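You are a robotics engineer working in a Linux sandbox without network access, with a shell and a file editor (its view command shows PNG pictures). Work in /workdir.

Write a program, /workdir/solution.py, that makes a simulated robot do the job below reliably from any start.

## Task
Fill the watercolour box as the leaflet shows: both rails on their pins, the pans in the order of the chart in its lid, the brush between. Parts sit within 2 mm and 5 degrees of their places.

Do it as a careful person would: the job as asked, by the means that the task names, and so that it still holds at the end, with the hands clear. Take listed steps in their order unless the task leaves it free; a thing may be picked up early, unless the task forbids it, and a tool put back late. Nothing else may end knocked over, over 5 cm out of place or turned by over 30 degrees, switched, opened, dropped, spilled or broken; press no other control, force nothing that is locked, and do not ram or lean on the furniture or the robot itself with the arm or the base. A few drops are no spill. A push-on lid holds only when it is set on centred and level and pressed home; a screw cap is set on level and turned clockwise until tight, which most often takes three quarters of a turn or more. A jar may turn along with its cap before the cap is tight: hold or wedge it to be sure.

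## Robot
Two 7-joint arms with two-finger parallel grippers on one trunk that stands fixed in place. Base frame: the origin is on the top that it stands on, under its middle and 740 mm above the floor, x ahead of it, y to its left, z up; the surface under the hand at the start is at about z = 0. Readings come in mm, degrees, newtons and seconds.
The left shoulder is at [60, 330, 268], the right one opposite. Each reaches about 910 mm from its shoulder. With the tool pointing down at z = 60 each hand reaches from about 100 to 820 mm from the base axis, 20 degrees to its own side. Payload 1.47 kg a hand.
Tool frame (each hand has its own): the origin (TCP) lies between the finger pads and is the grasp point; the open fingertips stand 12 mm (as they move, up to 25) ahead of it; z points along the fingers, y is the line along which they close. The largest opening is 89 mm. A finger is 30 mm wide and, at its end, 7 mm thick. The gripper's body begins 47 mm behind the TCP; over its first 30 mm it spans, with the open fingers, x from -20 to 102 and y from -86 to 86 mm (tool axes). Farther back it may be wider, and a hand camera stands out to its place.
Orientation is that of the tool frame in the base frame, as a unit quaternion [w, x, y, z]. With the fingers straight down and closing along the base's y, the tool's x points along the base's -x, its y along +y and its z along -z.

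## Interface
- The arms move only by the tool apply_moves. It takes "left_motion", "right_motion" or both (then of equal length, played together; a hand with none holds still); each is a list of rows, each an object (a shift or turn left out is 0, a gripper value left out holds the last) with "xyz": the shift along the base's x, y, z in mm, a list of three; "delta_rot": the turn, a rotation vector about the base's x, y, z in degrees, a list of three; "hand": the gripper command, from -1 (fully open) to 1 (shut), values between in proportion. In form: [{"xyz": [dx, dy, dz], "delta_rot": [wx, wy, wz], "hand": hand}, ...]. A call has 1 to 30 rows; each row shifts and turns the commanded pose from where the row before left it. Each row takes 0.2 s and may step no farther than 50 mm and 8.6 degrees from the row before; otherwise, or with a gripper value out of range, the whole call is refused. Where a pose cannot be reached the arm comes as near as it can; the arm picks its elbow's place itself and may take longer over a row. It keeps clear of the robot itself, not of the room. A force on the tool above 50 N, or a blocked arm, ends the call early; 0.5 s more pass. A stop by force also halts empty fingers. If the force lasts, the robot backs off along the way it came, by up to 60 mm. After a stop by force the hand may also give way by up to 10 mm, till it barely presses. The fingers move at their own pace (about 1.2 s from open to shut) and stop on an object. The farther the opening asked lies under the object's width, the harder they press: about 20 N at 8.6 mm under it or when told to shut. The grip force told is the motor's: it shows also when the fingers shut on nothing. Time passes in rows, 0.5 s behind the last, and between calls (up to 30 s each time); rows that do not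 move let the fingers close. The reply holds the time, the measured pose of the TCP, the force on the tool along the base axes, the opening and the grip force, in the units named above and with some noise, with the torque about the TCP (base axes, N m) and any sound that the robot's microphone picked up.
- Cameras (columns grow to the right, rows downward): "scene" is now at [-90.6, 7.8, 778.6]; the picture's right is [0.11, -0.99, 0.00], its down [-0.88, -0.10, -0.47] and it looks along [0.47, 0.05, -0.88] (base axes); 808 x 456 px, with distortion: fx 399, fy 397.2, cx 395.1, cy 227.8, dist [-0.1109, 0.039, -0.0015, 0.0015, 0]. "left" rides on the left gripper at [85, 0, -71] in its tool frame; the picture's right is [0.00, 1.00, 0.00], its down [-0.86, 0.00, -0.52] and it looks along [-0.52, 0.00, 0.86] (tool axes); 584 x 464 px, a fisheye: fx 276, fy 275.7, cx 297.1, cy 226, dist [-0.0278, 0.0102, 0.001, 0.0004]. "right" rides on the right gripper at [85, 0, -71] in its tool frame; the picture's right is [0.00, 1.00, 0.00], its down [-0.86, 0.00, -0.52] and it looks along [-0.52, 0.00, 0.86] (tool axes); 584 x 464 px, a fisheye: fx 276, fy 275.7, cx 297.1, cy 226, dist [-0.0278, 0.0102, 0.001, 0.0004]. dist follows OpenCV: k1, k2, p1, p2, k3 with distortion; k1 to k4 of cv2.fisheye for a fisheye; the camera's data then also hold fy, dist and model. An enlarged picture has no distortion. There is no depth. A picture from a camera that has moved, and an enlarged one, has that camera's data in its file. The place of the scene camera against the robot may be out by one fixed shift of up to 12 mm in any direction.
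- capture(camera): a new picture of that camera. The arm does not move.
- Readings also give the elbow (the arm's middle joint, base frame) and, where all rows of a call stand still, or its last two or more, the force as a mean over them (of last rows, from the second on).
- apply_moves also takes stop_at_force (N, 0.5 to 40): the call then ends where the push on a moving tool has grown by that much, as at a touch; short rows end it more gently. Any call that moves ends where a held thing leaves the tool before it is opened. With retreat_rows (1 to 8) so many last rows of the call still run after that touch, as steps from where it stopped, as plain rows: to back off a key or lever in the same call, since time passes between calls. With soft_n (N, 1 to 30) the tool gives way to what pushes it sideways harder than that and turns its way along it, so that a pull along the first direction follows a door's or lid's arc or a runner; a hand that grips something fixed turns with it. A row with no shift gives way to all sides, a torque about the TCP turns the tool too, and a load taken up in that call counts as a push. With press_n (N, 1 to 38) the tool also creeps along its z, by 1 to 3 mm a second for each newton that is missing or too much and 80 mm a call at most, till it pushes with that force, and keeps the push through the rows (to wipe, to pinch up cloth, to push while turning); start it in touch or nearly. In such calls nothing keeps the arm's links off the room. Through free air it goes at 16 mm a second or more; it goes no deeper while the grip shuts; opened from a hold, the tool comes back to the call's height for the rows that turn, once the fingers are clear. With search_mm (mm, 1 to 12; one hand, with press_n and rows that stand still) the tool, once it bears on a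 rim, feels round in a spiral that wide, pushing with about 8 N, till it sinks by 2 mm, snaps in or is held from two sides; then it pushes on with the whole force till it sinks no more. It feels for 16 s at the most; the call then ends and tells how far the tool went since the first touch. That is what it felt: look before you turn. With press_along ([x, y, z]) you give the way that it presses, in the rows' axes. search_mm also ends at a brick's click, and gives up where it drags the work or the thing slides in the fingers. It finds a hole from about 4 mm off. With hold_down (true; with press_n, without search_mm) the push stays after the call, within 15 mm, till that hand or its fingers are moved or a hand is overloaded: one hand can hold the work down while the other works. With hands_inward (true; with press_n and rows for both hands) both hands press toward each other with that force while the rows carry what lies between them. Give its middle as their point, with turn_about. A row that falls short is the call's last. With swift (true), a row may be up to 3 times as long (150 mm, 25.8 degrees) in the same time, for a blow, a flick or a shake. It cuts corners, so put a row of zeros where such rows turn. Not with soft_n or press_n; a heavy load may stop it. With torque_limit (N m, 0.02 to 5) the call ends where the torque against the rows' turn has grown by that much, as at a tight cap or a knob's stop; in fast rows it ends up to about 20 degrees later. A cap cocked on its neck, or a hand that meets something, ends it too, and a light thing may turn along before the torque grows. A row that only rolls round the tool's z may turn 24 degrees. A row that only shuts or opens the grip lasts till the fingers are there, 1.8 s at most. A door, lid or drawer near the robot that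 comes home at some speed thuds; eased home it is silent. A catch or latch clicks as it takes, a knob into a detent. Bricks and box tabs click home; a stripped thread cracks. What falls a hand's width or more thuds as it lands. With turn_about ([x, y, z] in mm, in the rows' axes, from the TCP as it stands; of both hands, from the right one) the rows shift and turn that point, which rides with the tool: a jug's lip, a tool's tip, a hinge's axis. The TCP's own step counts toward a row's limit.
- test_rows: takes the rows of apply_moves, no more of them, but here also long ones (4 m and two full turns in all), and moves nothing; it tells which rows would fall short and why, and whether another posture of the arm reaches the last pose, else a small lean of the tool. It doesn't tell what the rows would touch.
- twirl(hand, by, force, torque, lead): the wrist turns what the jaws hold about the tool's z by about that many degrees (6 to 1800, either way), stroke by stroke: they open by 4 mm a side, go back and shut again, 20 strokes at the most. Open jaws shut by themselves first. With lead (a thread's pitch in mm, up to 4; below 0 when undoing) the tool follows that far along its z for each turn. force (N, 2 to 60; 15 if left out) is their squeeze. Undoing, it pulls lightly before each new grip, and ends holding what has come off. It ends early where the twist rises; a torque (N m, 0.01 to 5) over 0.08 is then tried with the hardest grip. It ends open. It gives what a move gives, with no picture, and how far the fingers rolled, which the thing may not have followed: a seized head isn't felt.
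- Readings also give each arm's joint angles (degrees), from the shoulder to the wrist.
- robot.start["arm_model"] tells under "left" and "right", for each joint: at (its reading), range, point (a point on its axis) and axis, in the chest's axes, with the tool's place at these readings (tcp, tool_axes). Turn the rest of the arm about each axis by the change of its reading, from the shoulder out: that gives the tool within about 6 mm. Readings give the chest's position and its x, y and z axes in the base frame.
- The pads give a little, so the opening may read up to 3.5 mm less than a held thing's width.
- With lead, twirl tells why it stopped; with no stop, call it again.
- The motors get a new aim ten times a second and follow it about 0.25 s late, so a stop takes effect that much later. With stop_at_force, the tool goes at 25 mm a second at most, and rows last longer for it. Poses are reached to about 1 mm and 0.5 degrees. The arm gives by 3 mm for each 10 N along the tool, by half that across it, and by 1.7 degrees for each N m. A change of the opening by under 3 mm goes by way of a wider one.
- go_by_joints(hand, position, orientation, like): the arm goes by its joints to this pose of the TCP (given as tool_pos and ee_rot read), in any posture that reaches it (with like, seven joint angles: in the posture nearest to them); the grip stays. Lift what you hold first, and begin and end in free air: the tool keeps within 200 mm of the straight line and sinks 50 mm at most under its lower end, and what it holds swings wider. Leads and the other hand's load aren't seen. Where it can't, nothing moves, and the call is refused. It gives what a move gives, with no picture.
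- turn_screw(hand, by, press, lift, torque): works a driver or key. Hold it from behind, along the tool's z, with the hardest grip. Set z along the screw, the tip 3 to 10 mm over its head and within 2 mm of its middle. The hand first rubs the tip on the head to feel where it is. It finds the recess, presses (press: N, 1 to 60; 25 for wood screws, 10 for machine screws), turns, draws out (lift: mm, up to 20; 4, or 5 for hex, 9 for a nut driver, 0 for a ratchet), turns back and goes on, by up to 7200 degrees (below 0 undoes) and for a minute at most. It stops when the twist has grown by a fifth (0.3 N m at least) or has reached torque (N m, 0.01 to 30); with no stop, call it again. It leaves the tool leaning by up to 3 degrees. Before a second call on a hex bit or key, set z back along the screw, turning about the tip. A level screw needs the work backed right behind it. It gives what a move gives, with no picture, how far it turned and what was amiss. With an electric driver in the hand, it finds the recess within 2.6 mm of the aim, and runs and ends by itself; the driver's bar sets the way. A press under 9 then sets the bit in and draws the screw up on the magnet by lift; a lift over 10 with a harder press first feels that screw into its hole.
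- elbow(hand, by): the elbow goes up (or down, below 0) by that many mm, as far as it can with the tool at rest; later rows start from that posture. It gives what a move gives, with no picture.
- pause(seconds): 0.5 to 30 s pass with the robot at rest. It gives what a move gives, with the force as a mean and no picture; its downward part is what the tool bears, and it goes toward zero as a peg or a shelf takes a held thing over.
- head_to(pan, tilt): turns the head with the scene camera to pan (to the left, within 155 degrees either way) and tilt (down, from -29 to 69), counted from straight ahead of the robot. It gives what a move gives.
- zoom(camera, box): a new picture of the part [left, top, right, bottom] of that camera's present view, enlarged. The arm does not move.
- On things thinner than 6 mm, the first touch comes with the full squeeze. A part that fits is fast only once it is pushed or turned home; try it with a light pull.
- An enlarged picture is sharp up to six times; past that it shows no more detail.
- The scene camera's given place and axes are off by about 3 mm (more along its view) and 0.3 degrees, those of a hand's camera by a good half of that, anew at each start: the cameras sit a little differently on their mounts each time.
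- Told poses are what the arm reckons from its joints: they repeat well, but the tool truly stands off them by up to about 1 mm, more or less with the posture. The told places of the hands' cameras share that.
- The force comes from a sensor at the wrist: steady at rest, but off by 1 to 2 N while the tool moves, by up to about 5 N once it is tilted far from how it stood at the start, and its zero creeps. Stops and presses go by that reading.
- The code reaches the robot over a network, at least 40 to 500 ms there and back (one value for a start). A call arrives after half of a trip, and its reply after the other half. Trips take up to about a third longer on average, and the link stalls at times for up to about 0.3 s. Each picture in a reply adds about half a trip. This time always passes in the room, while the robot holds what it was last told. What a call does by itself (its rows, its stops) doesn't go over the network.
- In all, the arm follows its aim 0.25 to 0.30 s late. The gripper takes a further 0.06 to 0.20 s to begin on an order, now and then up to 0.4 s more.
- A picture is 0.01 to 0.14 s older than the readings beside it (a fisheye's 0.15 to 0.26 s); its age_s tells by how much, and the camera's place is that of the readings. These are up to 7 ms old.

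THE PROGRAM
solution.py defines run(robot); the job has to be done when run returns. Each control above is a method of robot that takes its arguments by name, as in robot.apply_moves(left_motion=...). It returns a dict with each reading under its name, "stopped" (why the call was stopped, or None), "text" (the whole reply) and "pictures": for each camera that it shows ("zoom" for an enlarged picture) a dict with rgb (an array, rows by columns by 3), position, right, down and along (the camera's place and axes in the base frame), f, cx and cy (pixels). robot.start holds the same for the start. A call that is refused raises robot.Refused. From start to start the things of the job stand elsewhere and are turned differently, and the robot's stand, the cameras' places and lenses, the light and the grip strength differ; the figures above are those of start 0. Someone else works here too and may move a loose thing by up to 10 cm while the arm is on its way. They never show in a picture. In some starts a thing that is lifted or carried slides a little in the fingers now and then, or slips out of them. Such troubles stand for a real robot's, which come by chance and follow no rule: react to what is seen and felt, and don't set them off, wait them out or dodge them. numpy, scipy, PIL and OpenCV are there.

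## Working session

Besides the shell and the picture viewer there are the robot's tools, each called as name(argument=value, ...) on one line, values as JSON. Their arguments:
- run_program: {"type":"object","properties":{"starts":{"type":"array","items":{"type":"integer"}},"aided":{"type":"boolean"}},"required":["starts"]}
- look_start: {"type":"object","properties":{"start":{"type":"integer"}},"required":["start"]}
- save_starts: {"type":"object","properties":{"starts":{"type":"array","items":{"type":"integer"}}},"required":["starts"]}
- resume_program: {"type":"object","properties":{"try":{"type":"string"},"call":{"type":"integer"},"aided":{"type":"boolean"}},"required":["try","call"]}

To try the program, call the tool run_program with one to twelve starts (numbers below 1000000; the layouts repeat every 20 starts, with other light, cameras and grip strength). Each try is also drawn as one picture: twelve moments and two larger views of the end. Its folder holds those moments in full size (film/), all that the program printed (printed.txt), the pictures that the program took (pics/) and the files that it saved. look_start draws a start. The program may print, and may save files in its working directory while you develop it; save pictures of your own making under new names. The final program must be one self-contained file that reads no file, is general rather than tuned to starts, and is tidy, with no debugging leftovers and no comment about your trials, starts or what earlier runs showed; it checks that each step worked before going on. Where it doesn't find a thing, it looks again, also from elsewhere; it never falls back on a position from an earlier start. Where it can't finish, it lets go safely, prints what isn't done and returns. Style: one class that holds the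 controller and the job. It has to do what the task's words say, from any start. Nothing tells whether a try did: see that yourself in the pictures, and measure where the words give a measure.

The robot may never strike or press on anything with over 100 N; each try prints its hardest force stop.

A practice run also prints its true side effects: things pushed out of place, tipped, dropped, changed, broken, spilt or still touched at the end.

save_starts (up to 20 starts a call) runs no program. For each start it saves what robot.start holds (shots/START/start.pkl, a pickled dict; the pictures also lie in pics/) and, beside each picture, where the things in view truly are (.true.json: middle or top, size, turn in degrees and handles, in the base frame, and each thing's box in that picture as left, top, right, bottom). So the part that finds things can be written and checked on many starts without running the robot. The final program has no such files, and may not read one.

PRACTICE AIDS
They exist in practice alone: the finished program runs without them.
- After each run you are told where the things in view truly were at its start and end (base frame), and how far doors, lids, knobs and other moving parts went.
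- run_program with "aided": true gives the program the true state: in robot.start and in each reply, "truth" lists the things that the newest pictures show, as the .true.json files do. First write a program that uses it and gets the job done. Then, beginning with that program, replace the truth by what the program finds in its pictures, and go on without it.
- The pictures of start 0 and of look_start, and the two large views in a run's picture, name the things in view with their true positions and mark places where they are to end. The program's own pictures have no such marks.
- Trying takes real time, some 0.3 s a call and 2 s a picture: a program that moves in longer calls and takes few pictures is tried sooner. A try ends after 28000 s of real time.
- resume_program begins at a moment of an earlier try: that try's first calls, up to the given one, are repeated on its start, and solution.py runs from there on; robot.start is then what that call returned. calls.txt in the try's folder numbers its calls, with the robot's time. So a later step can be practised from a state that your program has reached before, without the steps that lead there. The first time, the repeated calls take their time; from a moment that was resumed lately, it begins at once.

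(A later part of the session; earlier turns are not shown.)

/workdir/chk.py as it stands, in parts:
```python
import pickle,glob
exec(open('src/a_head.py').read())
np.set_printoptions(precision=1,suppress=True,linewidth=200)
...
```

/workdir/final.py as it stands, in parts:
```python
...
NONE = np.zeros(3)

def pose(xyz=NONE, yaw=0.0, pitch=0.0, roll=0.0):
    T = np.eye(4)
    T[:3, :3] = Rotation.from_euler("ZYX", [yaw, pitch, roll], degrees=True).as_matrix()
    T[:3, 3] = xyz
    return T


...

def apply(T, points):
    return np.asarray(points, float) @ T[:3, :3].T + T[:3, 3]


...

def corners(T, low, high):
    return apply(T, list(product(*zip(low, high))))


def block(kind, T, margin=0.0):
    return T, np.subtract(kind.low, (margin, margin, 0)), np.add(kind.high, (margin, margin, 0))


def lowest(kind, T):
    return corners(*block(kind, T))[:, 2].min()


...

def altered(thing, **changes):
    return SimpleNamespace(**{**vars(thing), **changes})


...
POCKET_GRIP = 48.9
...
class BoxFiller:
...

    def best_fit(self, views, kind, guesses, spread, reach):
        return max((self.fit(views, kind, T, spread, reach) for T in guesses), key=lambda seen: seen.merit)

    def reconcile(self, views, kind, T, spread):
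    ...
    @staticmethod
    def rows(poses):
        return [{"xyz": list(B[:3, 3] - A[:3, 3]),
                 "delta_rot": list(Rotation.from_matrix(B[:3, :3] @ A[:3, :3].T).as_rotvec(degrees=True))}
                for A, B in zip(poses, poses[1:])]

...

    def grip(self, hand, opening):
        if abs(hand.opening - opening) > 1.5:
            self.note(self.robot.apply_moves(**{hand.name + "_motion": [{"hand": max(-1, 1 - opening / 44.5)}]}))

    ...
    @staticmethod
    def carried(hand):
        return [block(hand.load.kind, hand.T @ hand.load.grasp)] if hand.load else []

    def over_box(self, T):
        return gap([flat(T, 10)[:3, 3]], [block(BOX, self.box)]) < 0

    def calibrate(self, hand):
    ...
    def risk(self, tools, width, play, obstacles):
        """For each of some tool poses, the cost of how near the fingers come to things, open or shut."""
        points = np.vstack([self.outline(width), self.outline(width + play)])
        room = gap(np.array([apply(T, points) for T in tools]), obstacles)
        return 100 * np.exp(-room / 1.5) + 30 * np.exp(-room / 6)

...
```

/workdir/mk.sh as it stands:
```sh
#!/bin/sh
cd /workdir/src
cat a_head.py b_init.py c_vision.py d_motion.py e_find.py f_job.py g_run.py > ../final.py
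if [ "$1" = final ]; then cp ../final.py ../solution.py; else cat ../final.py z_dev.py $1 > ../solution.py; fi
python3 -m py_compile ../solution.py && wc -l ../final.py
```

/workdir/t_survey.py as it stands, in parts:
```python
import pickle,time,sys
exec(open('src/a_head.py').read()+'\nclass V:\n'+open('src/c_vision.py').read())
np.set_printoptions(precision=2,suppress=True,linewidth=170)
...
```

```bash
cd /workdir; f() { grep -E "TROUBLE|DROP|plan|TRUTH|examine|STOPPED|descend" runs/$1/log.txt | sed 's/array//g; s/  */ /g; s/\[ /[/g' | cut -c1-${2:-175}; }; for r in 034_start26 034_start35; do echo $r; f $r | grep -B4 "TRUTH.*watercol"; done; echo; f 034_start33 | grep -B9 -A4 "not in sight"
```

```text
034_start26
034_start35
 examine [276.5 -19.5 16. -0. ] views [160, 161, 162] -> (([271.37, -16.5 , 9.25, -81.49]), 24.7) [(0.98, 219), (0.98, 219), (0.98, 219)]
 plan pan 12 right RELOCATE cost 413 w 20+10 13s u0 [271.37 -16.5 9.25 -81.49] tilt 24.7 grip [445. 33. 42. -10. -36. -29.] goal [270. -100. 0. -47.] 0.0 [427. 46. 35. -3. -30
 descend c1030 left 0.81 [-0.65 0.05 -0.81 0.08 -0.05 0.1 ] F [0.1 0.1 0.2 0.6 1.6 0.3]
 descend c1040 left 4.97 [0.27 0.07 -4.97 0.19 0.14 0.17] F [0.1 0.2 0.1 0.2 0.2 3.2]
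 TRUTH watercol [287 63 10 -96 0]; pan rail [317 60 8 -96 0]; pan rail [256 67 8 -96 0]; yellow p [323 118 14 -96 0]; orange p [320 94 14 -96 0]; red pain [318 71 14 -96 0]; p

 TRUTH red pain [267 69 22 -63 90]
 examine [264.5 78. 16. -0. ] views [39, 40, 41] -> (([267.4 , 62.15, 22.25, 97.74]), 89.9) [(0.97, 172), (0.97, 172), (0.97, 172)]
 plan pan 3 left RELOCATE cost 195 w 13+10 19s u0 [267.4 62.15 22.25 97.74] tilt 89.9 grip [333. -52. 52. 60. 0. -0.] goal [204. -103. 10. 25.] 90.0 [455. -71. 40. 6. -0. -0.]
 descend c246 left -0.08 [0.11 0.22 0.08 0.16 0.03 -0.17] F [0.2 0.2 0.2 0.2 0.1 0.1]
 descend c258 left 0.35 [0.07 0.08 -0.35 -0.06 -0.1 -0.27] F [0.1 0.1 0.2 0.3 0.3 0.3 0.2 0.3]
 TRUTH red pain [210 -100 10 -155 90]
 examine [209. -99. 16. -0.] views [46, 47, 48] -> None [(0.68, 115), (0.68, 115), (0.68, 115)]
 examine [123.5 313.5 16. -0. ] views [] -> None []
 examine [264.5 399. 16. -0. ] views [] -> None []
 TROUBLE 292 pan 3 is not in sight
 examine [209. -99. 16. -0.] views [56, 57, 58] -> (([204.06, -102.59, 10.03, 24.91]), 90.9) [(0.73, 132), (0.73, 132), (0.73, 132)]
 plan pan 3 left RELOCATE cost 169 w 32+10 14s u0 [204.06 -102.59 10.03 24.91] tilt 90.9 grip [464. -53. 33. 78. -31. -0.] goal [213. -89. 3. -105.] 15.0 [310. -49. 32. -56. 4
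 descend c318 left -0.68 [-0.07 -0.03 0.68 0.15 -0.03 0.13] F [0. 0.1 0.1 0.1 0.1 0.1]
 descend c330 left 0.36 [0.29 0.61 -0.36 0.01 0.02 -0.06] F [0.1 0. 0.1 0.1 0.2 0.1 0.1 0.1]
```

```bash
cd /workdir; rm -rf src_v3; cp -r src src_v3; ./mk.sh final; awk 'length>120{print FILENAME": "FNR": "length": "$0}' src/[a-g]_*.py; python3 -m pyflakes final.py 2>&1 | head; python3 - <<'E'
import ast,re
t=open('/workdir/final.py').read(); m=ast.parse(t)
names=[n.name for n in ast.walk(m) if isinstance(n,ast.FunctionDef)]+[x.id for n in m.body if isinstance(n,ast.Assign) for x in ast.walk(n.targets[0]) if isinstance(x,ast.Name)]
print([n for n in names if len(re.findall(r'\b'+n+r'\b',t))<2])
print([n.name for n in ast.walk(m) if isinstance(n,ast.FunctionDef) and not ast.get_docstring(n)])
E
```

```text
1162 ../final.py
src/f_job.py: 44: 121:             yield dict(part=turned, goal=self.box @ step.place, grip=grip, width=width, play=play, cost=cost, final=True)
src/f_job.py: 92: 123:                 ways.append((120 + self.risk([part @ grip], POCKET_GRIP, 12, obstacles)[0], grip, 12, POCKET_GRIP, pose()))
src/f_job.py: 142: 122:             self.blocked += [(hand.T @ pose(yaw=yaw), (-15, half + 1, tip), (15, half + 7, tip + 12)) for yaw in (0, 180)]
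python3.13: No module named pyflakes
['run', '__init__']
['pose', 'apply', 'unit', 'wrap', 'yaw_of', 'raised', 'corners', 'block', 'lowest', 'altered', 'run', '__init__', 'best_fit', 'rows', 'grip', 'carried', 'over_box', 'best']
```

```bash
cd /workdir; python3 - <<'E'
p='src/f_job.py'; t=open(p).read()
t=t.replace('''            yield dict(part=turned, goal=self.box @ step.place, grip=grip, width=width, play=play, cost=cost, final=True)
''','''            yield dict(part=turned, goal=self.box @ step.place, grip=grip, width=width, play=play, final=True,
                       cost=cost)
''')
t=t.replace('''                ways.append((120 + self.risk([part @ grip], POCKET_GRIP, 12, obstacles)[0], grip, 12, POCKET_GRIP, pose()))
''','''                cost = 120 + self.risk([part @ grip], POCKET_GRIP, 12, obstacles)[0]
                ways.append((cost, grip, 12, POCKET_GRIP, pose()))
''')
t=t.replace('''            self.blocked += [(hand.T @ pose(yaw=yaw), (-15, half + 1, tip), (15, half + 7, tip + 12)) for yaw in (0, 180)]
''','''            self.blocked += [(hand.T @ pose(yaw=yaw), (-15, half + 1, tip), (15, half + 7, tip + 12))
                             for yaw in (0, 180)]
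''')
open(p,'w').write(t)
p='src/c_vision.py'; t=open(p).read()
t=t.replace('''    def best_fit(self, views, kind, guesses, spread, reach):
''','''    def best_fit(self, views, kind, guesses, spread, reach):
        """The fit of most merit among those near several guesses."""
''')
open(p,'w').write(t)
p='src/d_motion.py'; t=open(p).read()
t=t.replace('''    def rows(poses):
''','''    def rows(poses):
        """The rows of apply_moves that lead along poses."""
''').replace('''    def grip(self, hand, opening):
''','''    def grip(self, hand, opening):
        """Opens or shuts the fingers to an opening."""
''')
open(p,'w').write(t)
p='src/e_find.py'; t=open(p).read()
t=t.replace('''    def carried(hand):
''','''    def carried(hand):
        """What a hand holds, as blocks."""
''').replace('''    def over_box(self, T):
''','''    def over_box(self, T):
        """Whether a pose lies over the box or its lid."""
''')
open(p,'w').write(t)
p='src/a_head.py'; t=open(p).read()
for a,b in [("def pose(xyz=NONE, yaw=0.0, pitch=0.0, roll=0.0):\n","The pose of a position and of turns about z, then y, then x."),
 ("def apply(T, points):\n","Points that are given in a pose's frame, in the frame outside it."),
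 ("def block(kind, T, margin=0.0):\n","The block that holds a thing at a pose, with a margin at its sides."),
 ("def corners(T, low, high):\n","The eight corners of a block."),
 ("def lowest(kind, T):\n","The height of a part's lowest corner."),
 ("def altered(thing, **changes):\n","A copy of a namespace with some values changed.")]:
    assert a in t; t=t.replace(a,a+'    """'+b+'"""\n')
open(p,'w').write(t)
E
./mk.sh; awk 'length>120' final.py
```

```text
1176 ../final.py
```

run_program(starts=[60,64,68,69,72,75,76,77,78,79])

```text
start 60: the program ran to its end; ended at 980 s after 611 calls; force stops 0; side effects: none; picture: runs/035_start60/film.png
truly, at the start (base frame, mm): watercolour box middle [308.0, 77.0, 10.0], turned -101.0 degrees; pan rail middle [435.0, 263.0, 4.0], turned -90.0 degrees; pan rail middle [437.0, -171.0, 4.0], turned -93.0 degrees; yellow paint pan middle [333.0, 311.0, 7.0], turned -85.0 degrees; orange paint pan middle [358.0, -72.0, 7.0], turned -117.0 degrees; red paint pan middle [306.0, -177.0, 7.0], turned -115.0 degrees; pink paint pan middle [167.0, 141.0, 7.0], turned -117.0 degrees; purple paint pan middle [374.0, 262.0, 7.0], turned -176.0 degrees; blue paint pan middle [147.0, 19.0, 7.0], turned -78.0 degrees; teal paint pan middle [210.0, -150.0, 7.0], turned -114.0 degrees; green paint pan middle [305.0, 253.0, 7.0], turned -62.0 degrees; beige paint pan middle [224.0, 227.0, 7.0], turned -97.0 degrees; brown paint pan middle [285.0, -128.0, 7.0], turned -84.0 degrees; grey paint pan middle [280.0, 304.0, 7.0], turned -64.0 degrees; black paint pan middle [377.0, -179.0, 7.0], turned -53.0 degrees; travel brush middle [497.0, 236.0, 17.0], turned -101.0 degrees
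truly, at the end (base frame, mm): watercolour box middle [308.0, 77.0, 10.0], turned -101.0 degrees; pan rail middle [278.0, 83.0, 8.0], turned -101.0 degrees; pan rail middle [338.0, 71.0, 8.0], turned -101.0 degrees; yellow paint pan middle [349.0, 129.0, 14.0], turned -101.0 degrees; orange paint pan middle [345.0, 105.0, 14.0], turned -101.0 degrees; red paint pan middle [340.0, 82.0, 14.0], turned -101.0 degrees; pink paint pan middle [336.0, 59.0, 14.0], turned -101.0 degrees; purple paint pan middle [332.0, 37.0, 14.0], turned -101.0 degrees; blue paint pan middle [327.0, 14.0, 14.0], turned -101.0 degrees; teal paint pan middle [290.0, 140.0, 14.0], turned -101.0 degrees; green paint pan middle [285.0, 117.0, 14.0], turned -101.0 degrees; beige paint pan middle [280.0, 94.0, 14.0], turned -101.0 degrees; brown paint pan middle [276.0, 72.0, 14.0], turned -101.0 degrees; grey paint pan middle [272.0, 48.0, 14.0], turned -101.0 degrees; black paint pan middle [267.0, 25.0, 14.0], turned -101.0 degrees; travel brush middle [309.0, 76.0, 17.0], turned -101.0 degrees
Trouble: a thing is no longer where it was seen
The box is filled.
calls 611 real 1086 done 15 MB 241 cpu 163

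start 64: the program ran to its end; ended at 1181 s after 775 calls; force stops 0; side effects: none; picture: runs/035_start64/film.png
truly, at the start (base frame, mm): watercolour box middle [243.0, 40.0, 10.0], turned -68.0 degrees; pan rail middle [435.0, 263.0, 4.0], turned -90.0 degrees; pan rail middle [453.0, -100.0, 4.0], turned -105.0 degrees; yellow paint pan middle [283.0, 284.0, 7.0], turned -99.0 degrees; orange paint pan middle [365.0, -113.0, 7.0], turned -103.0 degrees; red paint pan middle [276.0, -153.0, 7.0], turned -77.0 degrees; pink paint pan middle [238.0, 228.0, 7.0], turned -103.0 degrees; purple paint pan middle [316.0, 328.0, 7.0], turned -101.0 degrees; blue paint pan middle [171.0, -122.0, 7.0], turned -79.0 degrees; teal paint pan middle [204.0, -180.0, 7.0], turned -27.0 degrees; green paint pan middle [347.0, 265.0, 7.0], turned -104.0 degrees; beige paint pan middle [300.0, 221.0, 7.0], turned -83.0 degrees; brown paint pan middle [245.0, -110.0, 7.0], turned -105.0 degrees; grey paint pan middle [229.0, 186.0, 7.0], turned -96.0 degrees; black paint pan middle [350.0, -197.0, 7.0], turned -118.0 degrees; travel brush middle [489.0, 279.0, 17.0], turned -90.0 degrees
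truly, at the end (base frame, mm): watercolour box middle [240.0, 39.0, 10.0], turned -68.0 degrees; pan rail middle [212.0, 28.0, 8.0], turned -68.0 degrees; pan rail middle [268.0, 50.0, 8.0], turned -68.0 degrees; yellow paint pan middle [247.0, 105.0, 14.0], turned -68.0 degrees; orange paint pan middle [255.0, 83.0, 14.0], turned -68.0 degrees; red paint pan middle [264.0, 61.0, 14.0], turned -68.0 degrees; pink paint pan middle [272.0, 39.0, 14.0], turned -68.0 degrees; purple paint pan middle [281.0, 18.0, 14.0], turned -68.0 degrees; blue paint pan middle [289.0, -4.0, 14.0], turned -68.0 degrees; teal paint pan middle [190.0, 82.0, 14.0], turned -68.0 degrees; green paint pan middle [199.0, 60.0, 14.0], turned 112.0 degrees; beige paint pan middle [208.0, 39.0, 14.0], turned -68.0 degrees; brown paint pan middle [216.0, 17.0, 14.0], turned -68.0 degrees; grey paint pan middle [225.0, -5.0, 14.0], turned 112.0 degrees; black paint pan middle [235.0, -26.0, 14.0], turned -68.0 degrees; travel brush middle [240.0, 40.0, 17.0], turned -68.0 degrees
Trouble: the part is not in the fingers
Trouble: the part is not in the fingers
Trouble: a thing is no longer where it was seen
The box is filled.
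calls 775 real 1355 done 15 MB 239 cpu 214

start 68: the program ran to its end; ended at 956 s after 557 calls; force stops 0; side effects: none; picture: runs/035_start68/film.png
truly, at the start (base frame, mm): watercolour box middle [303.0, 69.0, 10.0], turned -93.0 degrees; pan rail middle [418.0, 261.0, 4.0], turned -92.0 degrees; pan rail middle [416.0, -161.0, 4.0], turned -89.0 degrees; yellow paint pan middle [289.0, 261.0, 7.0], turned -108.0 degrees; orange paint pan middle [355.0, -92.0, 7.0], turned -40.0 degrees; red paint pan middle [279.0, -206.0, 7.0], turned -70.0 degrees; pink paint pan middle [120.0, 100.0, 7.0], turned -94.0 degrees; purple paint pan middle [353.0, 288.0, 7.0], turned -110.0 degrees; blue paint pan middle [291.0, -56.0, 7.0], turned -83.0 degrees; teal paint pan middle [174.0, -103.0, 7.0], turned 152.0 degrees; green paint pan middle [354.0, 229.0, 7.0], turned -62.0 degrees; beige paint pan middle [250.0, 219.0, 7.0], turned -100.0 degrees; brown paint pan middle [268.0, -120.0, 7.0], turned -102.0 degrees; grey paint pan middle [176.0, 175.0, 7.0], turned 172.0 degrees; black paint pan middle [344.0, -147.0, 7.0], turned -97.0 degrees; travel brush middle [504.0, 296.0, 17.0], turned -91.0 degrees
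truly, at the end (base frame, mm): watercolour box middle [304.0, 69.0, 10.0], turned -92.0 degrees; pan rail middle [273.0, 70.0, 8.0], turned -92.0 degrees; pan rail middle [334.0, 68.0, 8.0], turned -92.0 degrees; yellow paint pan middle [337.0, 127.0, 14.0], turned -92.0 degrees; orange paint pan middle [336.0, 103.0, 14.0], turned 87.0 degrees; red paint pan middle [335.0, 80.0, 14.0], turned -92.0 degrees; pink paint pan middle [334.0, 57.0, 14.0], turned -92.0 degrees; purple paint pan middle [333.0, 33.0, 14.0], turned 88.0 degrees; blue paint pan middle [332.0, 10.0, 14.0], turned -93.0 degrees; teal paint pan middle [276.0, 128.0, 14.0], turned 88.0 degrees; green paint pan middle [275.0, 105.0, 14.0], turned -92.0 degrees; beige paint pan middle [273.0, 82.0, 14.0], turned -92.0 degrees; brown paint pan middle [272.0, 59.0, 14.0], turned -92.0 degrees; grey paint pan middle [271.0, 35.0, 14.0], turned 87.0 degrees; black paint pan middle [270.0, 12.0, 14.0], turned -93.0 degrees; travel brush middle [304.0, 69.0, 17.0], turned -92.0 degrees
The box is filled.
calls 557 real 1010 done 15 MB 231 cpu 128

start 69: the program ran to its end; ended at 1188 s after 640 calls; force stops 0; side effects: none; picture: runs/035_start69/film.png
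truly, at the start (base frame, mm): watercolour box middle [263.0, 35.0, 10.0], turned -86.0 degrees; pan rail middle [420.0, 270.0, 4.0], turned -93.0 degrees; pan rail middle [440.0, -169.0, 4.0], turned -86.0 degrees; yellow paint pan middle [296.0, 289.0, 7.0], turned -78.0 degrees; orange paint pan middle [370.0, -98.0, 7.0], turned -158.0 degrees; red paint pan middle [297.0, -173.0, 7.0], turned -75.0 degrees; pink paint pan middle [229.0, 181.0, 7.0], turned -145.0 degrees; purple paint pan middle [348.0, 310.0, 7.0], turned -93.0 degrees; blue paint pan middle [126.0, -18.0, 7.0], turned -77.0 degrees; teal paint pan middle [355.0, -213.0, 7.0], turned 59.0 degrees; green paint pan middle [347.0, 255.0, 7.0], turned -91.0 degrees; beige paint pan middle [348.0, 182.0, 7.0], turned -111.0 degrees; brown paint pan middle [282.0, -97.0, 7.0], turned -103.0 degrees; grey paint pan middle [118.0, 206.0, 7.0], turned -72.0 degrees; black paint pan middle [267.0, -216.0, 7.0], turned -92.0 degrees; travel brush middle [497.0, 317.0, 17.0], turned -93.0 degrees
truly, at the end (base frame, mm): watercolour box middle [262.0, 34.0, 10.0], turned -86.0 degrees; pan rail middle [232.0, 31.0, 8.0], turned -86.0 degrees; pan rail middle [292.0, 36.0, 8.0], turned -86.0 degrees; yellow paint pan middle [287.0, 94.0, 14.0], turned -86.0 degrees; orange paint pan middle [289.0, 70.0, 14.0], turned -86.0 degrees; red paint pan middle [291.0, 47.0, 14.0], turned -86.0 degrees; pink paint pan middle [293.0, 24.0, 14.0], turned -86.0 degrees; purple paint pan middle [294.0, 1.0, 14.0], turned -85.0 degrees; blue paint pan middle [296.0, -23.0, 14.0], turned -85.0 degrees; teal paint pan middle [228.0, 90.0, 14.0], turned 94.0 degrees; green paint pan middle [229.0, 66.0, 14.0],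 turned -86.0 degrees; beige paint pan middle [231.0, 43.0, 14.0], turned -86.0 degrees; brown paint pan middle [232.0, 19.0, 14.0], turned -86.0 degrees; grey paint pan middle [234.0, -4.0, 14.0], turned -85.0 degrees; black paint pan middle [236.0, -27.0, 14.0], turned -86.0 degrees; travel brush middle [262.0, 34.0, 17.0], turned -86.0 degrees
Trouble: the part is not in the fingers
Trouble: the part is not in the fingers
The box is filled.
calls 640 real 1238 done 15 MB 238 cpu 183

start 72: the program ran to its end; ended at 1042 s after 613 calls; force stops 0; side effects: none; picture: runs/035_start72/film.png
truly, at the start (base frame, mm): watercolour box middle [290.0, 64.0, 10.0], turned -86.0 degrees; pan rail middle [435.0, 263.0, 4.0], turned -90.0 degrees; pan rail middle [430.0, -153.0, 4.0], turned -95.0 degrees; yellow paint pan middle [230.0, 321.0, 7.0], turned 31.0 degrees; orange paint pan middle [347.0, -91.0, 7.0], turned -78.0 degrees; red paint pan middle [181.0, -117.0, 7.0], turned -62.0 degrees; pink paint pan middle [129.0, 191.0, 7.0], turned -101.0 degrees; purple paint pan middle [367.0, 277.0, 7.0], turned -61.0 degrees; blue paint pan middle [177.0, 19.0, 7.0], turned -28.0 degrees; teal paint pan middle [172.0, -41.0, 7.0], turned -49.0 degrees; green paint pan middle [367.0, 218.0, 7.0], turned 90.0 degrees; beige paint pan middle [282.0, 244.0, 7.0], turned -127.0 degrees; brown paint pan middle [258.0, -102.0, 7.0], turned -69.0 degrees; grey paint pan middle [192.0, 208.0, 7.0], turned -126.0 degrees; black paint pan middle [343.0, -181.0, 7.0], turned -89.0 degrees; travel brush middle [488.0, 265.0, 17.0], turned -94.0 degrees
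truly, at the end (base frame, mm): watercolour box middle [290.0, 64.0, 10.0], turned -86.0 degrees; pan rail middle [259.0, 61.0, 8.0], turned -86.0 degrees; pan rail middle [320.0, 66.0, 8.0], turned -86.0 degrees; yellow paint pan middle [316.0, 124.0, 14.0], turned 94.0 degrees; orange paint pan middle [318.0, 101.0, 14.0], turned -86.0 degrees; red paint pan middle [320.0, 78.0, 14.0], turned -86.0 degrees; pink paint pan middle [321.0, 54.0, 14.0], turned -86.0 degrees; purple paint pan middle [323.0, 31.0, 14.0], turned -86.0 degrees; blue paint pan middle [325.0, 8.0, 14.0], turned -86.0 degrees; teal paint pan middle [255.0, 119.0, 14.0], turned -86.0 degrees; green paint pan middle [257.0, 96.0, 14.0], turned 94.0 degrees; beige paint pan middle [258.0, 73.0, 14.0], turned -86.0 degrees; brown paint pan middle [260.0, 49.0, 14.0], turned -86.0 degrees; grey paint pan middle [262.0, 26.0, 14.0], turned -86.0 degrees; black paint pan middle [264.0, 3.0, 14.0], turned -86.0 degrees; travel brush middle [290.0, 64.0, 17.0], turned -86.0 degrees
Trouble: a thing is no longer where it was seen
The box is filled.
calls 613 real 1153 done 15 MB 235 cpu 156

start 75: the program ran to its end; ended at 856 s after 554 calls; force stops 0; side effects: none; picture: runs/035_start75/film.png
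truly, at the start (base frame, mm): watercolour box middle [288.0, 59.0, 10.0], turned -96.0 degrees; pan rail middle [430.0, 244.0, 4.0], turned -79.0 degrees; pan rail middle [467.0, -159.0, 4.0], turned -94.0 degrees; yellow paint pan middle [303.0, 314.0, 7.0], turned -62.0 degrees; orange paint pan middle [383.0, -90.0, 7.0], turned -81.0 degrees; red paint pan middle [321.0, -173.0, 7.0], turned -100.0 degrees; pink paint pan middle [159.0, 154.0, 7.0], turned -80.0 degrees; purple paint pan middle [357.0, 289.0, 7.0], turned -87.0 degrees; blue paint pan middle [148.0, -95.0, 7.0], turned 174.0 degrees; teal paint pan middle [207.0, -93.0, 7.0], turned -61.0 degrees; green paint pan middle [292.0, 250.0, 7.0], turned -93.0 degrees; beige paint pan middle [361.0, 231.0, 7.0], turned -76.0 degrees; brown paint pan middle [174.0, 14.0, 7.0], turned -64.0 degrees; grey paint pan middle [223.0, 287.0, 7.0], turned -79.0 degrees; black paint pan middle [400.0, -184.0, 7.0], turned -19.0 degrees; travel brush middle [495.0, 289.0, 17.0], turned -90.0 degrees
truly, at the end (base frame, mm): watercolour box middle [287.0, 59.0, 10.0], turned -96.0 degrees; pan rail middle [317.0, 55.0, 8.0], turned -97.0 degrees; pan rail middle [257.0, 62.0, 8.0], turned -96.0 degrees; yellow paint pan middle [324.0, 113.0, 14.0], turned -97.0 degrees; orange paint pan middle [322.0, 90.0, 14.0], turned -97.0 degrees; red paint pan middle [319.0, 67.0, 14.0], turned -96.0 degrees; pink paint pan middle [316.0, 44.0, 14.0], turned -97.0 degrees; purple paint pan middle [313.0, 20.0, 14.0], turned -96.0 degrees; blue paint pan middle [311.0, -3.0, 14.0], turned -97.0 degrees; teal paint pan middle [264.0, 120.0, 14.0], turned -97.0 degrees; green paint pan middle [261.0, 97.0, 14.0],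 turned -96.0 degrees; beige paint pan middle [259.0, 74.0, 14.0], turned -96.0 degrees; brown paint pan middle [256.0, 51.0, 14.0], turned 84.0 degrees; grey paint pan middle [254.0, 27.0, 14.0], turned -96.0 degrees; black paint pan middle [251.0, 4.0, 14.0], turned 84.0 degrees; travel brush middle [287.0, 58.0, 17.0], turned -96.0 degrees
The box is filled.
calls 554 real 950 done 15 MB 229 cpu 128

start 76: the program ran to its end; ended at 1218 s after 716 calls; force stops 0; side effects: none; picture: runs/035_start76/film.png
truly, at the start (base frame, mm): watercolour box middle [313.0, 60.0, 10.0], turned -92.0 degrees; pan rail middle [431.0, 262.0, 4.0], turned -91.0 degrees; pan rail middle [452.0, -146.0, 4.0], turned -65.0 degrees; yellow paint pan middle [261.0, 315.0, 7.0], turned -92.0 degrees; orange paint pan middle [362.0, -100.0, 7.0], turned -96.0 degrees; red paint pan middle [293.0, -184.0, 7.0], turned -102.0 degrees; pink paint pan middle [159.0, 153.0, 7.0], turned -111.0 degrees; purple paint pan middle [313.0, 299.0, 7.0], turned -67.0 degrees; blue paint pan middle [207.0, 28.0, 7.0], turned -123.0 degrees; teal paint pan middle [214.0, -171.0, 7.0], turned -77.0 degrees; green paint pan middle [374.0, 230.0, 7.0], turned 11.0 degrees; beige paint pan middle [293.0, 208.0, 7.0], turned -165.0 degrees; brown paint pan middle [303.0, -100.0, 7.0], turned -70.0 degrees; grey paint pan middle [181.0, 218.0, 7.0], turned -134.0 degrees; black paint pan middle [360.0, -197.0, 7.0], turned -97.0 degrees; travel brush middle [494.0, 227.0, 17.0], turned -100.0 degrees
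truly, at the end (base frame, mm): watercolour box middle [313.0, 60.0, 10.0], turned -92.0 degrees; pan rail middle [343.0, 60.0, 8.0], turned -92.0 degrees; pan rail middle [283.0, 61.0, 8.0], turned -92.0 degrees; yellow paint pan middle [345.0, 118.0, 14.0], turned -92.0 degrees; orange paint pan middle [345.0, 95.0, 14.0], turned -92.0 degrees; red paint pan middle [344.0, 71.0, 14.0], turned -92.0 degrees; pink paint pan middle [343.0, 48.0, 14.0], turned 88.0 degrees; purple paint pan middle [342.0, 25.0, 14.0], turned -92.0 degrees; blue paint pan middle [342.0, 1.0, 14.0], turned -92.0 degrees; teal paint pan middle [285.0, 119.0, 13.0], turned -93.0 degrees; green paint pan middle [284.0, 96.0, 13.0], turned 88.0 degrees; beige paint pan middle [283.0, 72.0, 13.0], turned -92.0 degrees; brown paint pan middle [282.0, 49.0, 13.0], turned -92.0 degrees; grey paint pan middle [282.0, 25.0, 13.0], turned 88.0 degrees; black paint pan middle [280.0, 2.0, 13.0], turned -92.0 degrees; travel brush middle [313.0, 60.0, 17.0], turned -92.0 degrees
Trouble: the part is not in the fingers
Trouble: the part is not in the fingers
The box is filled.
calls 716 real 1378 done 15 MB 240 cpu 217

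start 77: the program ran to its end; ended at 829 s after 556 calls; force stops 0; side effects: none; picture: runs/035_start77/film.png
truly, at the start (base frame, mm): watercolour box middle [281.0, 53.0, 10.0], turned -93.0 degrees; pan rail middle [440.0, 262.0, 4.0], turned -92.0 degrees; pan rail middle [466.0, -155.0, 4.0], turned -83.0 degrees; yellow paint pan middle [292.0, 314.0, 7.0], turned -88.0 degrees; orange paint pan middle [384.0, -94.0, 7.0], turned -106.0 degrees; red paint pan middle [309.0, -204.0, 7.0], turned -86.0 degrees; pink paint pan middle [233.0, 183.0, 7.0], turned -124.0 degrees; purple paint pan middle [378.0, 281.0, 7.0], turned -78.0 degrees; blue paint pan middle [240.0, -85.0, 7.0], turned -79.0 degrees; teal paint pan middle [318.0, -143.0, 7.0], turned -88.0 degrees; green paint pan middle [341.0, 187.0, 7.0], turned 167.0 degrees; beige paint pan middle [324.0, 241.0, 7.0], turned -61.0 degrees; brown paint pan middle [227.0, -137.0, 7.0], turned -106.0 degrees; grey paint pan middle [158.0, 212.0, 7.0], turned -79.0 degrees; black paint pan middle [296.0, -90.0, 7.0], turned 155.0 degrees; travel brush middle [491.0, 289.0, 17.0], turned -88.0 degrees
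truly, at the end (base frame, mm): watercolour box middle [281.0, 52.0, 10.0], turned -93.0 degrees; pan rail middle [311.0, 51.0, 8.0], turned -93.0 degrees; pan rail middle [251.0, 54.0, 8.0], turned -93.0 degrees; yellow paint pan middle [314.0, 109.0, 14.0], turned -92.0 degrees; orange paint pan middle [313.0, 86.0, 14.0], turned -93.0 degrees; red paint pan middle [312.0, 63.0, 14.0], turned -93.0 degrees; pink paint pan middle [311.0, 39.0, 14.0], turned 87.0 degrees; purple paint pan middle [310.0, 16.0, 14.0], turned -93.0 degrees; blue paint pan middle [309.0, -8.0, 14.0], turned -93.0 degrees; teal paint pan middle [254.0, 113.0, 14.0], turned -93.0 degrees; green paint pan middle [252.0, 89.0, 14.0], turned 87.0 degrees; beige paint pan middle [252.0, 66.0, 14.0], turned -93.0 degrees; brown paint pan middle [250.0, 42.0, 14.0], turned -93.0 degrees; grey paint pan middle [249.0, 19.0, 14.0], turned -93.0 degrees; black paint pan middle [248.0, -4.0, 14.0], turned 87.0 degrees; travel brush middle [281.0, 52.0, 17.0], turned -93.0 degrees
The box is filled.
calls 556 real 887 done 15 MB 234 cpu 126

start 78: the program ran to its end; ended at 1043 s after 576 calls; force stops 0; side effects: none; picture: runs/035_start78/film.png
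truly, at the start (base frame, mm): watercolour box middle [241.0, 83.0, 10.0], turned -90.0 degrees; pan rail middle [435.0, 264.0, 4.0], turned -90.0 degrees; pan rail middle [447.0, -132.0, 4.0], turned -93.0 degrees; yellow paint pan middle [308.0, 302.0, 7.0], turned -75.0 degrees; orange paint pan middle [307.0, -45.0, 7.0], turned -105.0 degrees; red paint pan middle [301.0, -203.0, 7.0], turned -69.0 degrees; pink paint pan middle [180.0, 217.0, 7.0], turned -107.0 degrees; purple paint pan middle [368.0, 276.0, 7.0], turned -70.0 degrees; blue paint pan middle [116.0, -25.0, 7.0], turned -114.0 degrees; teal paint pan middle [211.0, -83.0, 7.0], turned -63.0 degrees; green paint pan middle [345.0, 226.0, 7.0], turned -87.0 degrees; beige paint pan middle [290.0, 239.0, 7.0], turned 172.0 degrees; brown paint pan middle [310.0, -130.0, 7.0], turned -103.0 degrees; grey paint pan middle [253.0, 333.0, 7.0], turned 136.0 degrees; black paint pan middle [374.0, -123.0, 7.0], turned -55.0 degrees; travel brush middle [496.0, 281.0, 17.0], turned -86.0 degrees
truly, at the end (base frame, mm): watercolour box middle [241.0, 83.0, 10.0], turned -90.0 degrees; pan rail middle [211.0, 82.0, 8.0], turned -90.0 degrees; pan rail middle [271.0, 82.0, 8.0], turned -90.0 degrees; yellow paint pan middle [271.0, 140.0, 14.0], turned -90.0 degrees; orange paint pan middle [272.0, 117.0, 14.0], turned -90.0 degrees; red paint pan middle [271.0, 94.0, 14.0], turned -90.0 degrees; pink paint pan middle [271.0, 70.0, 14.0], turned -90.0 degrees; purple paint pan middle [271.0, 47.0, 14.0], turned 90.0 degrees; blue paint pan middle [271.0, 23.0, 14.0], turned -90.0 degrees; teal paint pan middle [211.0, 140.0, 14.0], turned -90.0 degrees; green paint pan middle [211.0, 117.0, 14.0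], turned -90.0 degrees; beige paint pan middle [211.0, 94.0, 14.0], turned 90.0 degrees; brown paint pan middle [211.0, 71.0, 14.0], turned -90.0 degrees; grey paint pan middle [211.0, 47.0, 14.0], turned 90.0 degrees; black paint pan middle [211.0, 23.0, 14.0], turned -90.0 degrees; travel brush middle [241.0, 83.0, 17.0], turned -90.0 degrees
Trouble: a thing is no longer where it was seen
The box is filled.
calls 576 real 1089 done 15 MB 238 cpu 154

start 79: the program ran to its end; ended at 1153 s after 614 calls; force stops 0; side effects: none; picture: runs/035_start79/film.png
truly, at the start (base frame, mm): watercolour box middle [254.0, 35.0, 10.0], turned -86.0 degrees; pan rail middle [435.0, 263.0, 4.0], turned -90.0 degrees; pan rail middle [416.0, -176.0, 4.0], turned -89.0 degrees; yellow paint pan middle [320.0, 272.0, 7.0], turned -93.0 degrees; orange paint pan middle [351.0, -101.0, 7.0], turned -94.0 degrees; red paint pan middle [306.0, -207.0, 7.0], turned -82.0 degrees; pink paint pan middle [137.0, 184.0, 7.0], turned -106.0 degrees; purple paint pan middle [325.0, 326.0, 7.0], turned -141.0 degrees; blue paint pan middle [118.0, -11.0, 7.0], turned -78.0 degrees; teal paint pan middle [138.0, -122.0, 7.0], turned -121.0 degrees; green paint pan middle [374.0, 191.0, 7.0], turned -102.0 degrees; beige paint pan middle [235.0, 200.0, 7.0], turned -77.0 degrees; brown paint pan middle [191.0, -107.0, 7.0], turned -55.0 degrees; grey paint pan middle [213.0, 288.0, 7.0], turned -130.0 degrees; black paint pan middle [297.0, -140.0, 7.0], turned -66.0 degrees; travel brush middle [491.0, 287.0, 17.0], turned -90.0 degrees
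truly, at the end (base frame, mm): watercolour box middle [254.0, 35.0, 10.0], turned -86.0 degrees; pan rail middle [223.0, 32.0, 8.0], turned -86.0 degrees; pan rail middle [284.0, 36.0, 8.0], turned -86.0 degrees; yellow paint pan middle [280.0, 95.0, 14.0], turned -86.0 degrees; orange paint pan middle [282.0, 71.0, 14.0], turned -86.0 degrees; red paint pan middle [284.0, 48.0, 14.0], turned -86.0 degrees; pink paint pan middle [285.0, 25.0, 14.0], turned -86.0 degrees; purple paint pan middle [286.0, 1.0, 14.0], turned -86.0 degrees; blue paint pan middle [288.0, -22.0, 14.0], turned -86.0 degrees; teal paint pan middle [219.0, 91.0, 14.0], turned -86.0 degrees; green paint pan middle [221.0, 67.0, 14.0], turned -86.0 degrees; beige paint pan middle [223.0, 44.0, 14.0], turned -86.0 degrees; brown paint pan middle [224.0, 20.0, 14.0], turned -86.0 degrees; grey paint pan middle [226.0, -3.0, 14.0], turned -86.0 degrees; black paint pan middle [227.0, -26.0, 14.0], turned -86.0 degrees; travel brush middle [254.0, 35.0, 17.0], turned -86.0 degrees
Trouble: a thing is no longer where it was seen
The box is filled.
calls 614 real 1181 done 15 MB 239 cpu 161
```

```bash
cd /workdir; ls runs/035_start78 runs/035_start78/film | head -40; cat chk.py; for d in runs/035_*; do echo $d; grep -E "TROUBLE|examine|STOPPED|SHORT" $d/log.txt | sed 's/array//g; s/  */ /g; s/\[ /[/g' | cut -c1-170; done
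```

```text
runs/035_start78:
calls.txt
film
film.png
found.pkl
log.txt
pics
printed.txt
solution.py
views.pkl

runs/035_start78/film:
00_0s.png
01_32s.png
02_81s.png
03_122s.png
04_172s.png
05_243s.png
06_371s.png
07_514s.png
08_636s.png
09_746s.png
10_921s.png
11_1043s.png
import pickle,glob
exec(open('src/a_head.py').read())
np.set_printoptions(precision=1,suppress=True,linewidth=200)
for n in range(20):
    s=pickle.load(open(f'shots/{n}/start.pkl','rb')); out=[]
    for h in('left','right'):
        T=pose(s[h+'_tool_pos']); T[:3,:3]=Rotation.from_quat(np.roll(s[h+'_ee_rot'],-1)).as_matrix()
        p=s['pictures'][h]; C=pose(p['position']); C[:3,:3]=np.array([p['right'],p['down'],p['along']]).T
        M=pose((85,0,-71),0,-31)@pose(yaw=90)
        out+=[np.array(s[h+'_tool_pos']).round(),s[h+'_joint angles'][6],np.abs(between(T@M,C)).max().round(1)]
    print(n,*out,s['head pan, tilt'],np.array(s['pictures']['scene']['position']).round(),s['pictures']['scene']['rgb'].shape[:2],s['pictures']['left']['rgb'].shape[:2])
print(s.keys()); m=s['arm_model']['left']
for k,v in m.items(): print(k,v)
runs/035_start60
 TROUBLE 205 a thing is no longer where it was seen
 SHORT 219 [([156.4, 129.5, 133.7], [40.6, 8.7, 38.4, 125.3, -7.3, 48.0, -36.6])] ['right hand out of reach, approached as far as the arm can: row 2 (row 2: the arm would
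 examine [219.5 160.5 16. -0. ] views [38, 39, 40] -> (([221.59, 162.63, -0.52, 59.5 ]), 1.1) [(0.98, 192), (0.98, 192), (0.98, 192)]
runs/035_start64
 STOPPED 84 stopped in row 3 (left hand): the force on the tool changed by as much as was asked; the c
 STOPPED 100 stopped in row 2 (left hand): the force on the tool changed by as much as was asked; the c
 STOPPED 116 stopped in row 2 (left hand): the force on the tool changed by as much as was asked; the c
 STOPPED 117 stopped in row 4 (left hand): the held thing left the tool; the commanded pose is now the 
 TROUBLE 118 the part is not in the fingers
 examine [211.41 27.18 31.88 -67.51] views [21, 22, 23] -> (([210.4 , 27.46, 13.01, -67.92]), 28.5) [(0.98, 549), (0.98, 549), (0.98, 546)]
 TROUBLE 184 the part is not in the fingers
 examine [144.56 2.62 0. -68.14] views [31, 32, 33] -> (([152.64, 2.08, -0.22, -68.13]), 0.1) [(0.96, 548), (0.96, 548), (0.96, 548)]
 TROUBLE 206 a thing is no longer where it was seen
 examine [152.64 2.08 -0.22 -68.13] views [37, 38, 39] -> (([91.7 , 30.47, 0.21, -66.95]), 0.3) [(0.81, 435), (0.81, 435), (0.81, 435)]
runs/035_start68
runs/035_start69
 STOPPED 76 stopped in row 11 (left hand): the held thing left the tool; the commanded pose is now the
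 TROUBLE 77 the part is not in the fingers
 examine [317.12 96.97 0. -90.04] views [15, 16, 17] -> (([316.42, 95.92, 13.99, -90.18]), 0.5) [(0.95, 546), (0.95, 546), (0.95, 546)]
 STOPPED 154 stopped in row 2 (right hand): the held thing left the tool; the commanded pose is now the
 TROUBLE 155 the part is not in the fingers
 examine [290.81 95.45 0. -85.71] views [29, 30, 31] -> (([287.35, 94.4 , 6.75, 93.95]), 0.5) [(0.92, 191), (0.9, 188), (0.9, 187)]
runs/035_start72
 TROUBLE 32 a thing is no longer where it was seen
 examine [495.01 -128.42 0. 76.82] views [10, 11, 12] -> (([496.45, -128.39, 0.05, 76.82]), 0.5) [(0.97, 547), (0.97, 547), (0.96, 542)]
runs/035_start75
runs/035_start76
 STOPPED 228 stopped in row 11 (right hand): the held thing left the tool; the commanded pose is now th
 TROUBLE 229 the part is not in the fingers
 examine [293. 124.5 16. -0. ] views [40, 41, 42] -> (([283.16, 112.58, 17.21, 87.75]), 90.3) [(0.92, 168), (0.92, 168), (0.92, 167)]
 examine [171.5 -40.5 16. -0. ] views [47, 48, 49] -> (([166.08, -44.5 , 9.81, 22.83]), 90.1) [(0.81, 164), (0.81, 164), (0.8, 163)]
 STOPPED 376 stopped in row 5 (right hand): the held thing left the tool; the commanded pose is now the
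 TROUBLE 377 the part is not in the fingers
 examine [316.35 298.04 0. -71.35] views [62, 63, 64] -> (([316.11, 297.37, -0.22, 108.66]), 0.2) [(0.98, 204), (0.98, 204), (0.98, 204)]
runs/035_start77
runs/035_start78
 TROUBLE 384 a thing is no longer where it was seen
 examine [359. 258. 16. -0.] views [68, 69, 70] -> (([358.96, 261.54, -0.19, -12.21]), 0.1) [(0.95, 198), (0.95, 198), (0.95, 198)]
runs/035_start79
 TROUBLE 278 a thing is no longer where it was seen
 examine [339.14 237.09 0. 44.35] views [47, 48, 49] -> (([340.74, 235.64, -0.43, 44.58]), 0.3) [(0.97, 182), (0.97, 182), (0.96, 181)]
```

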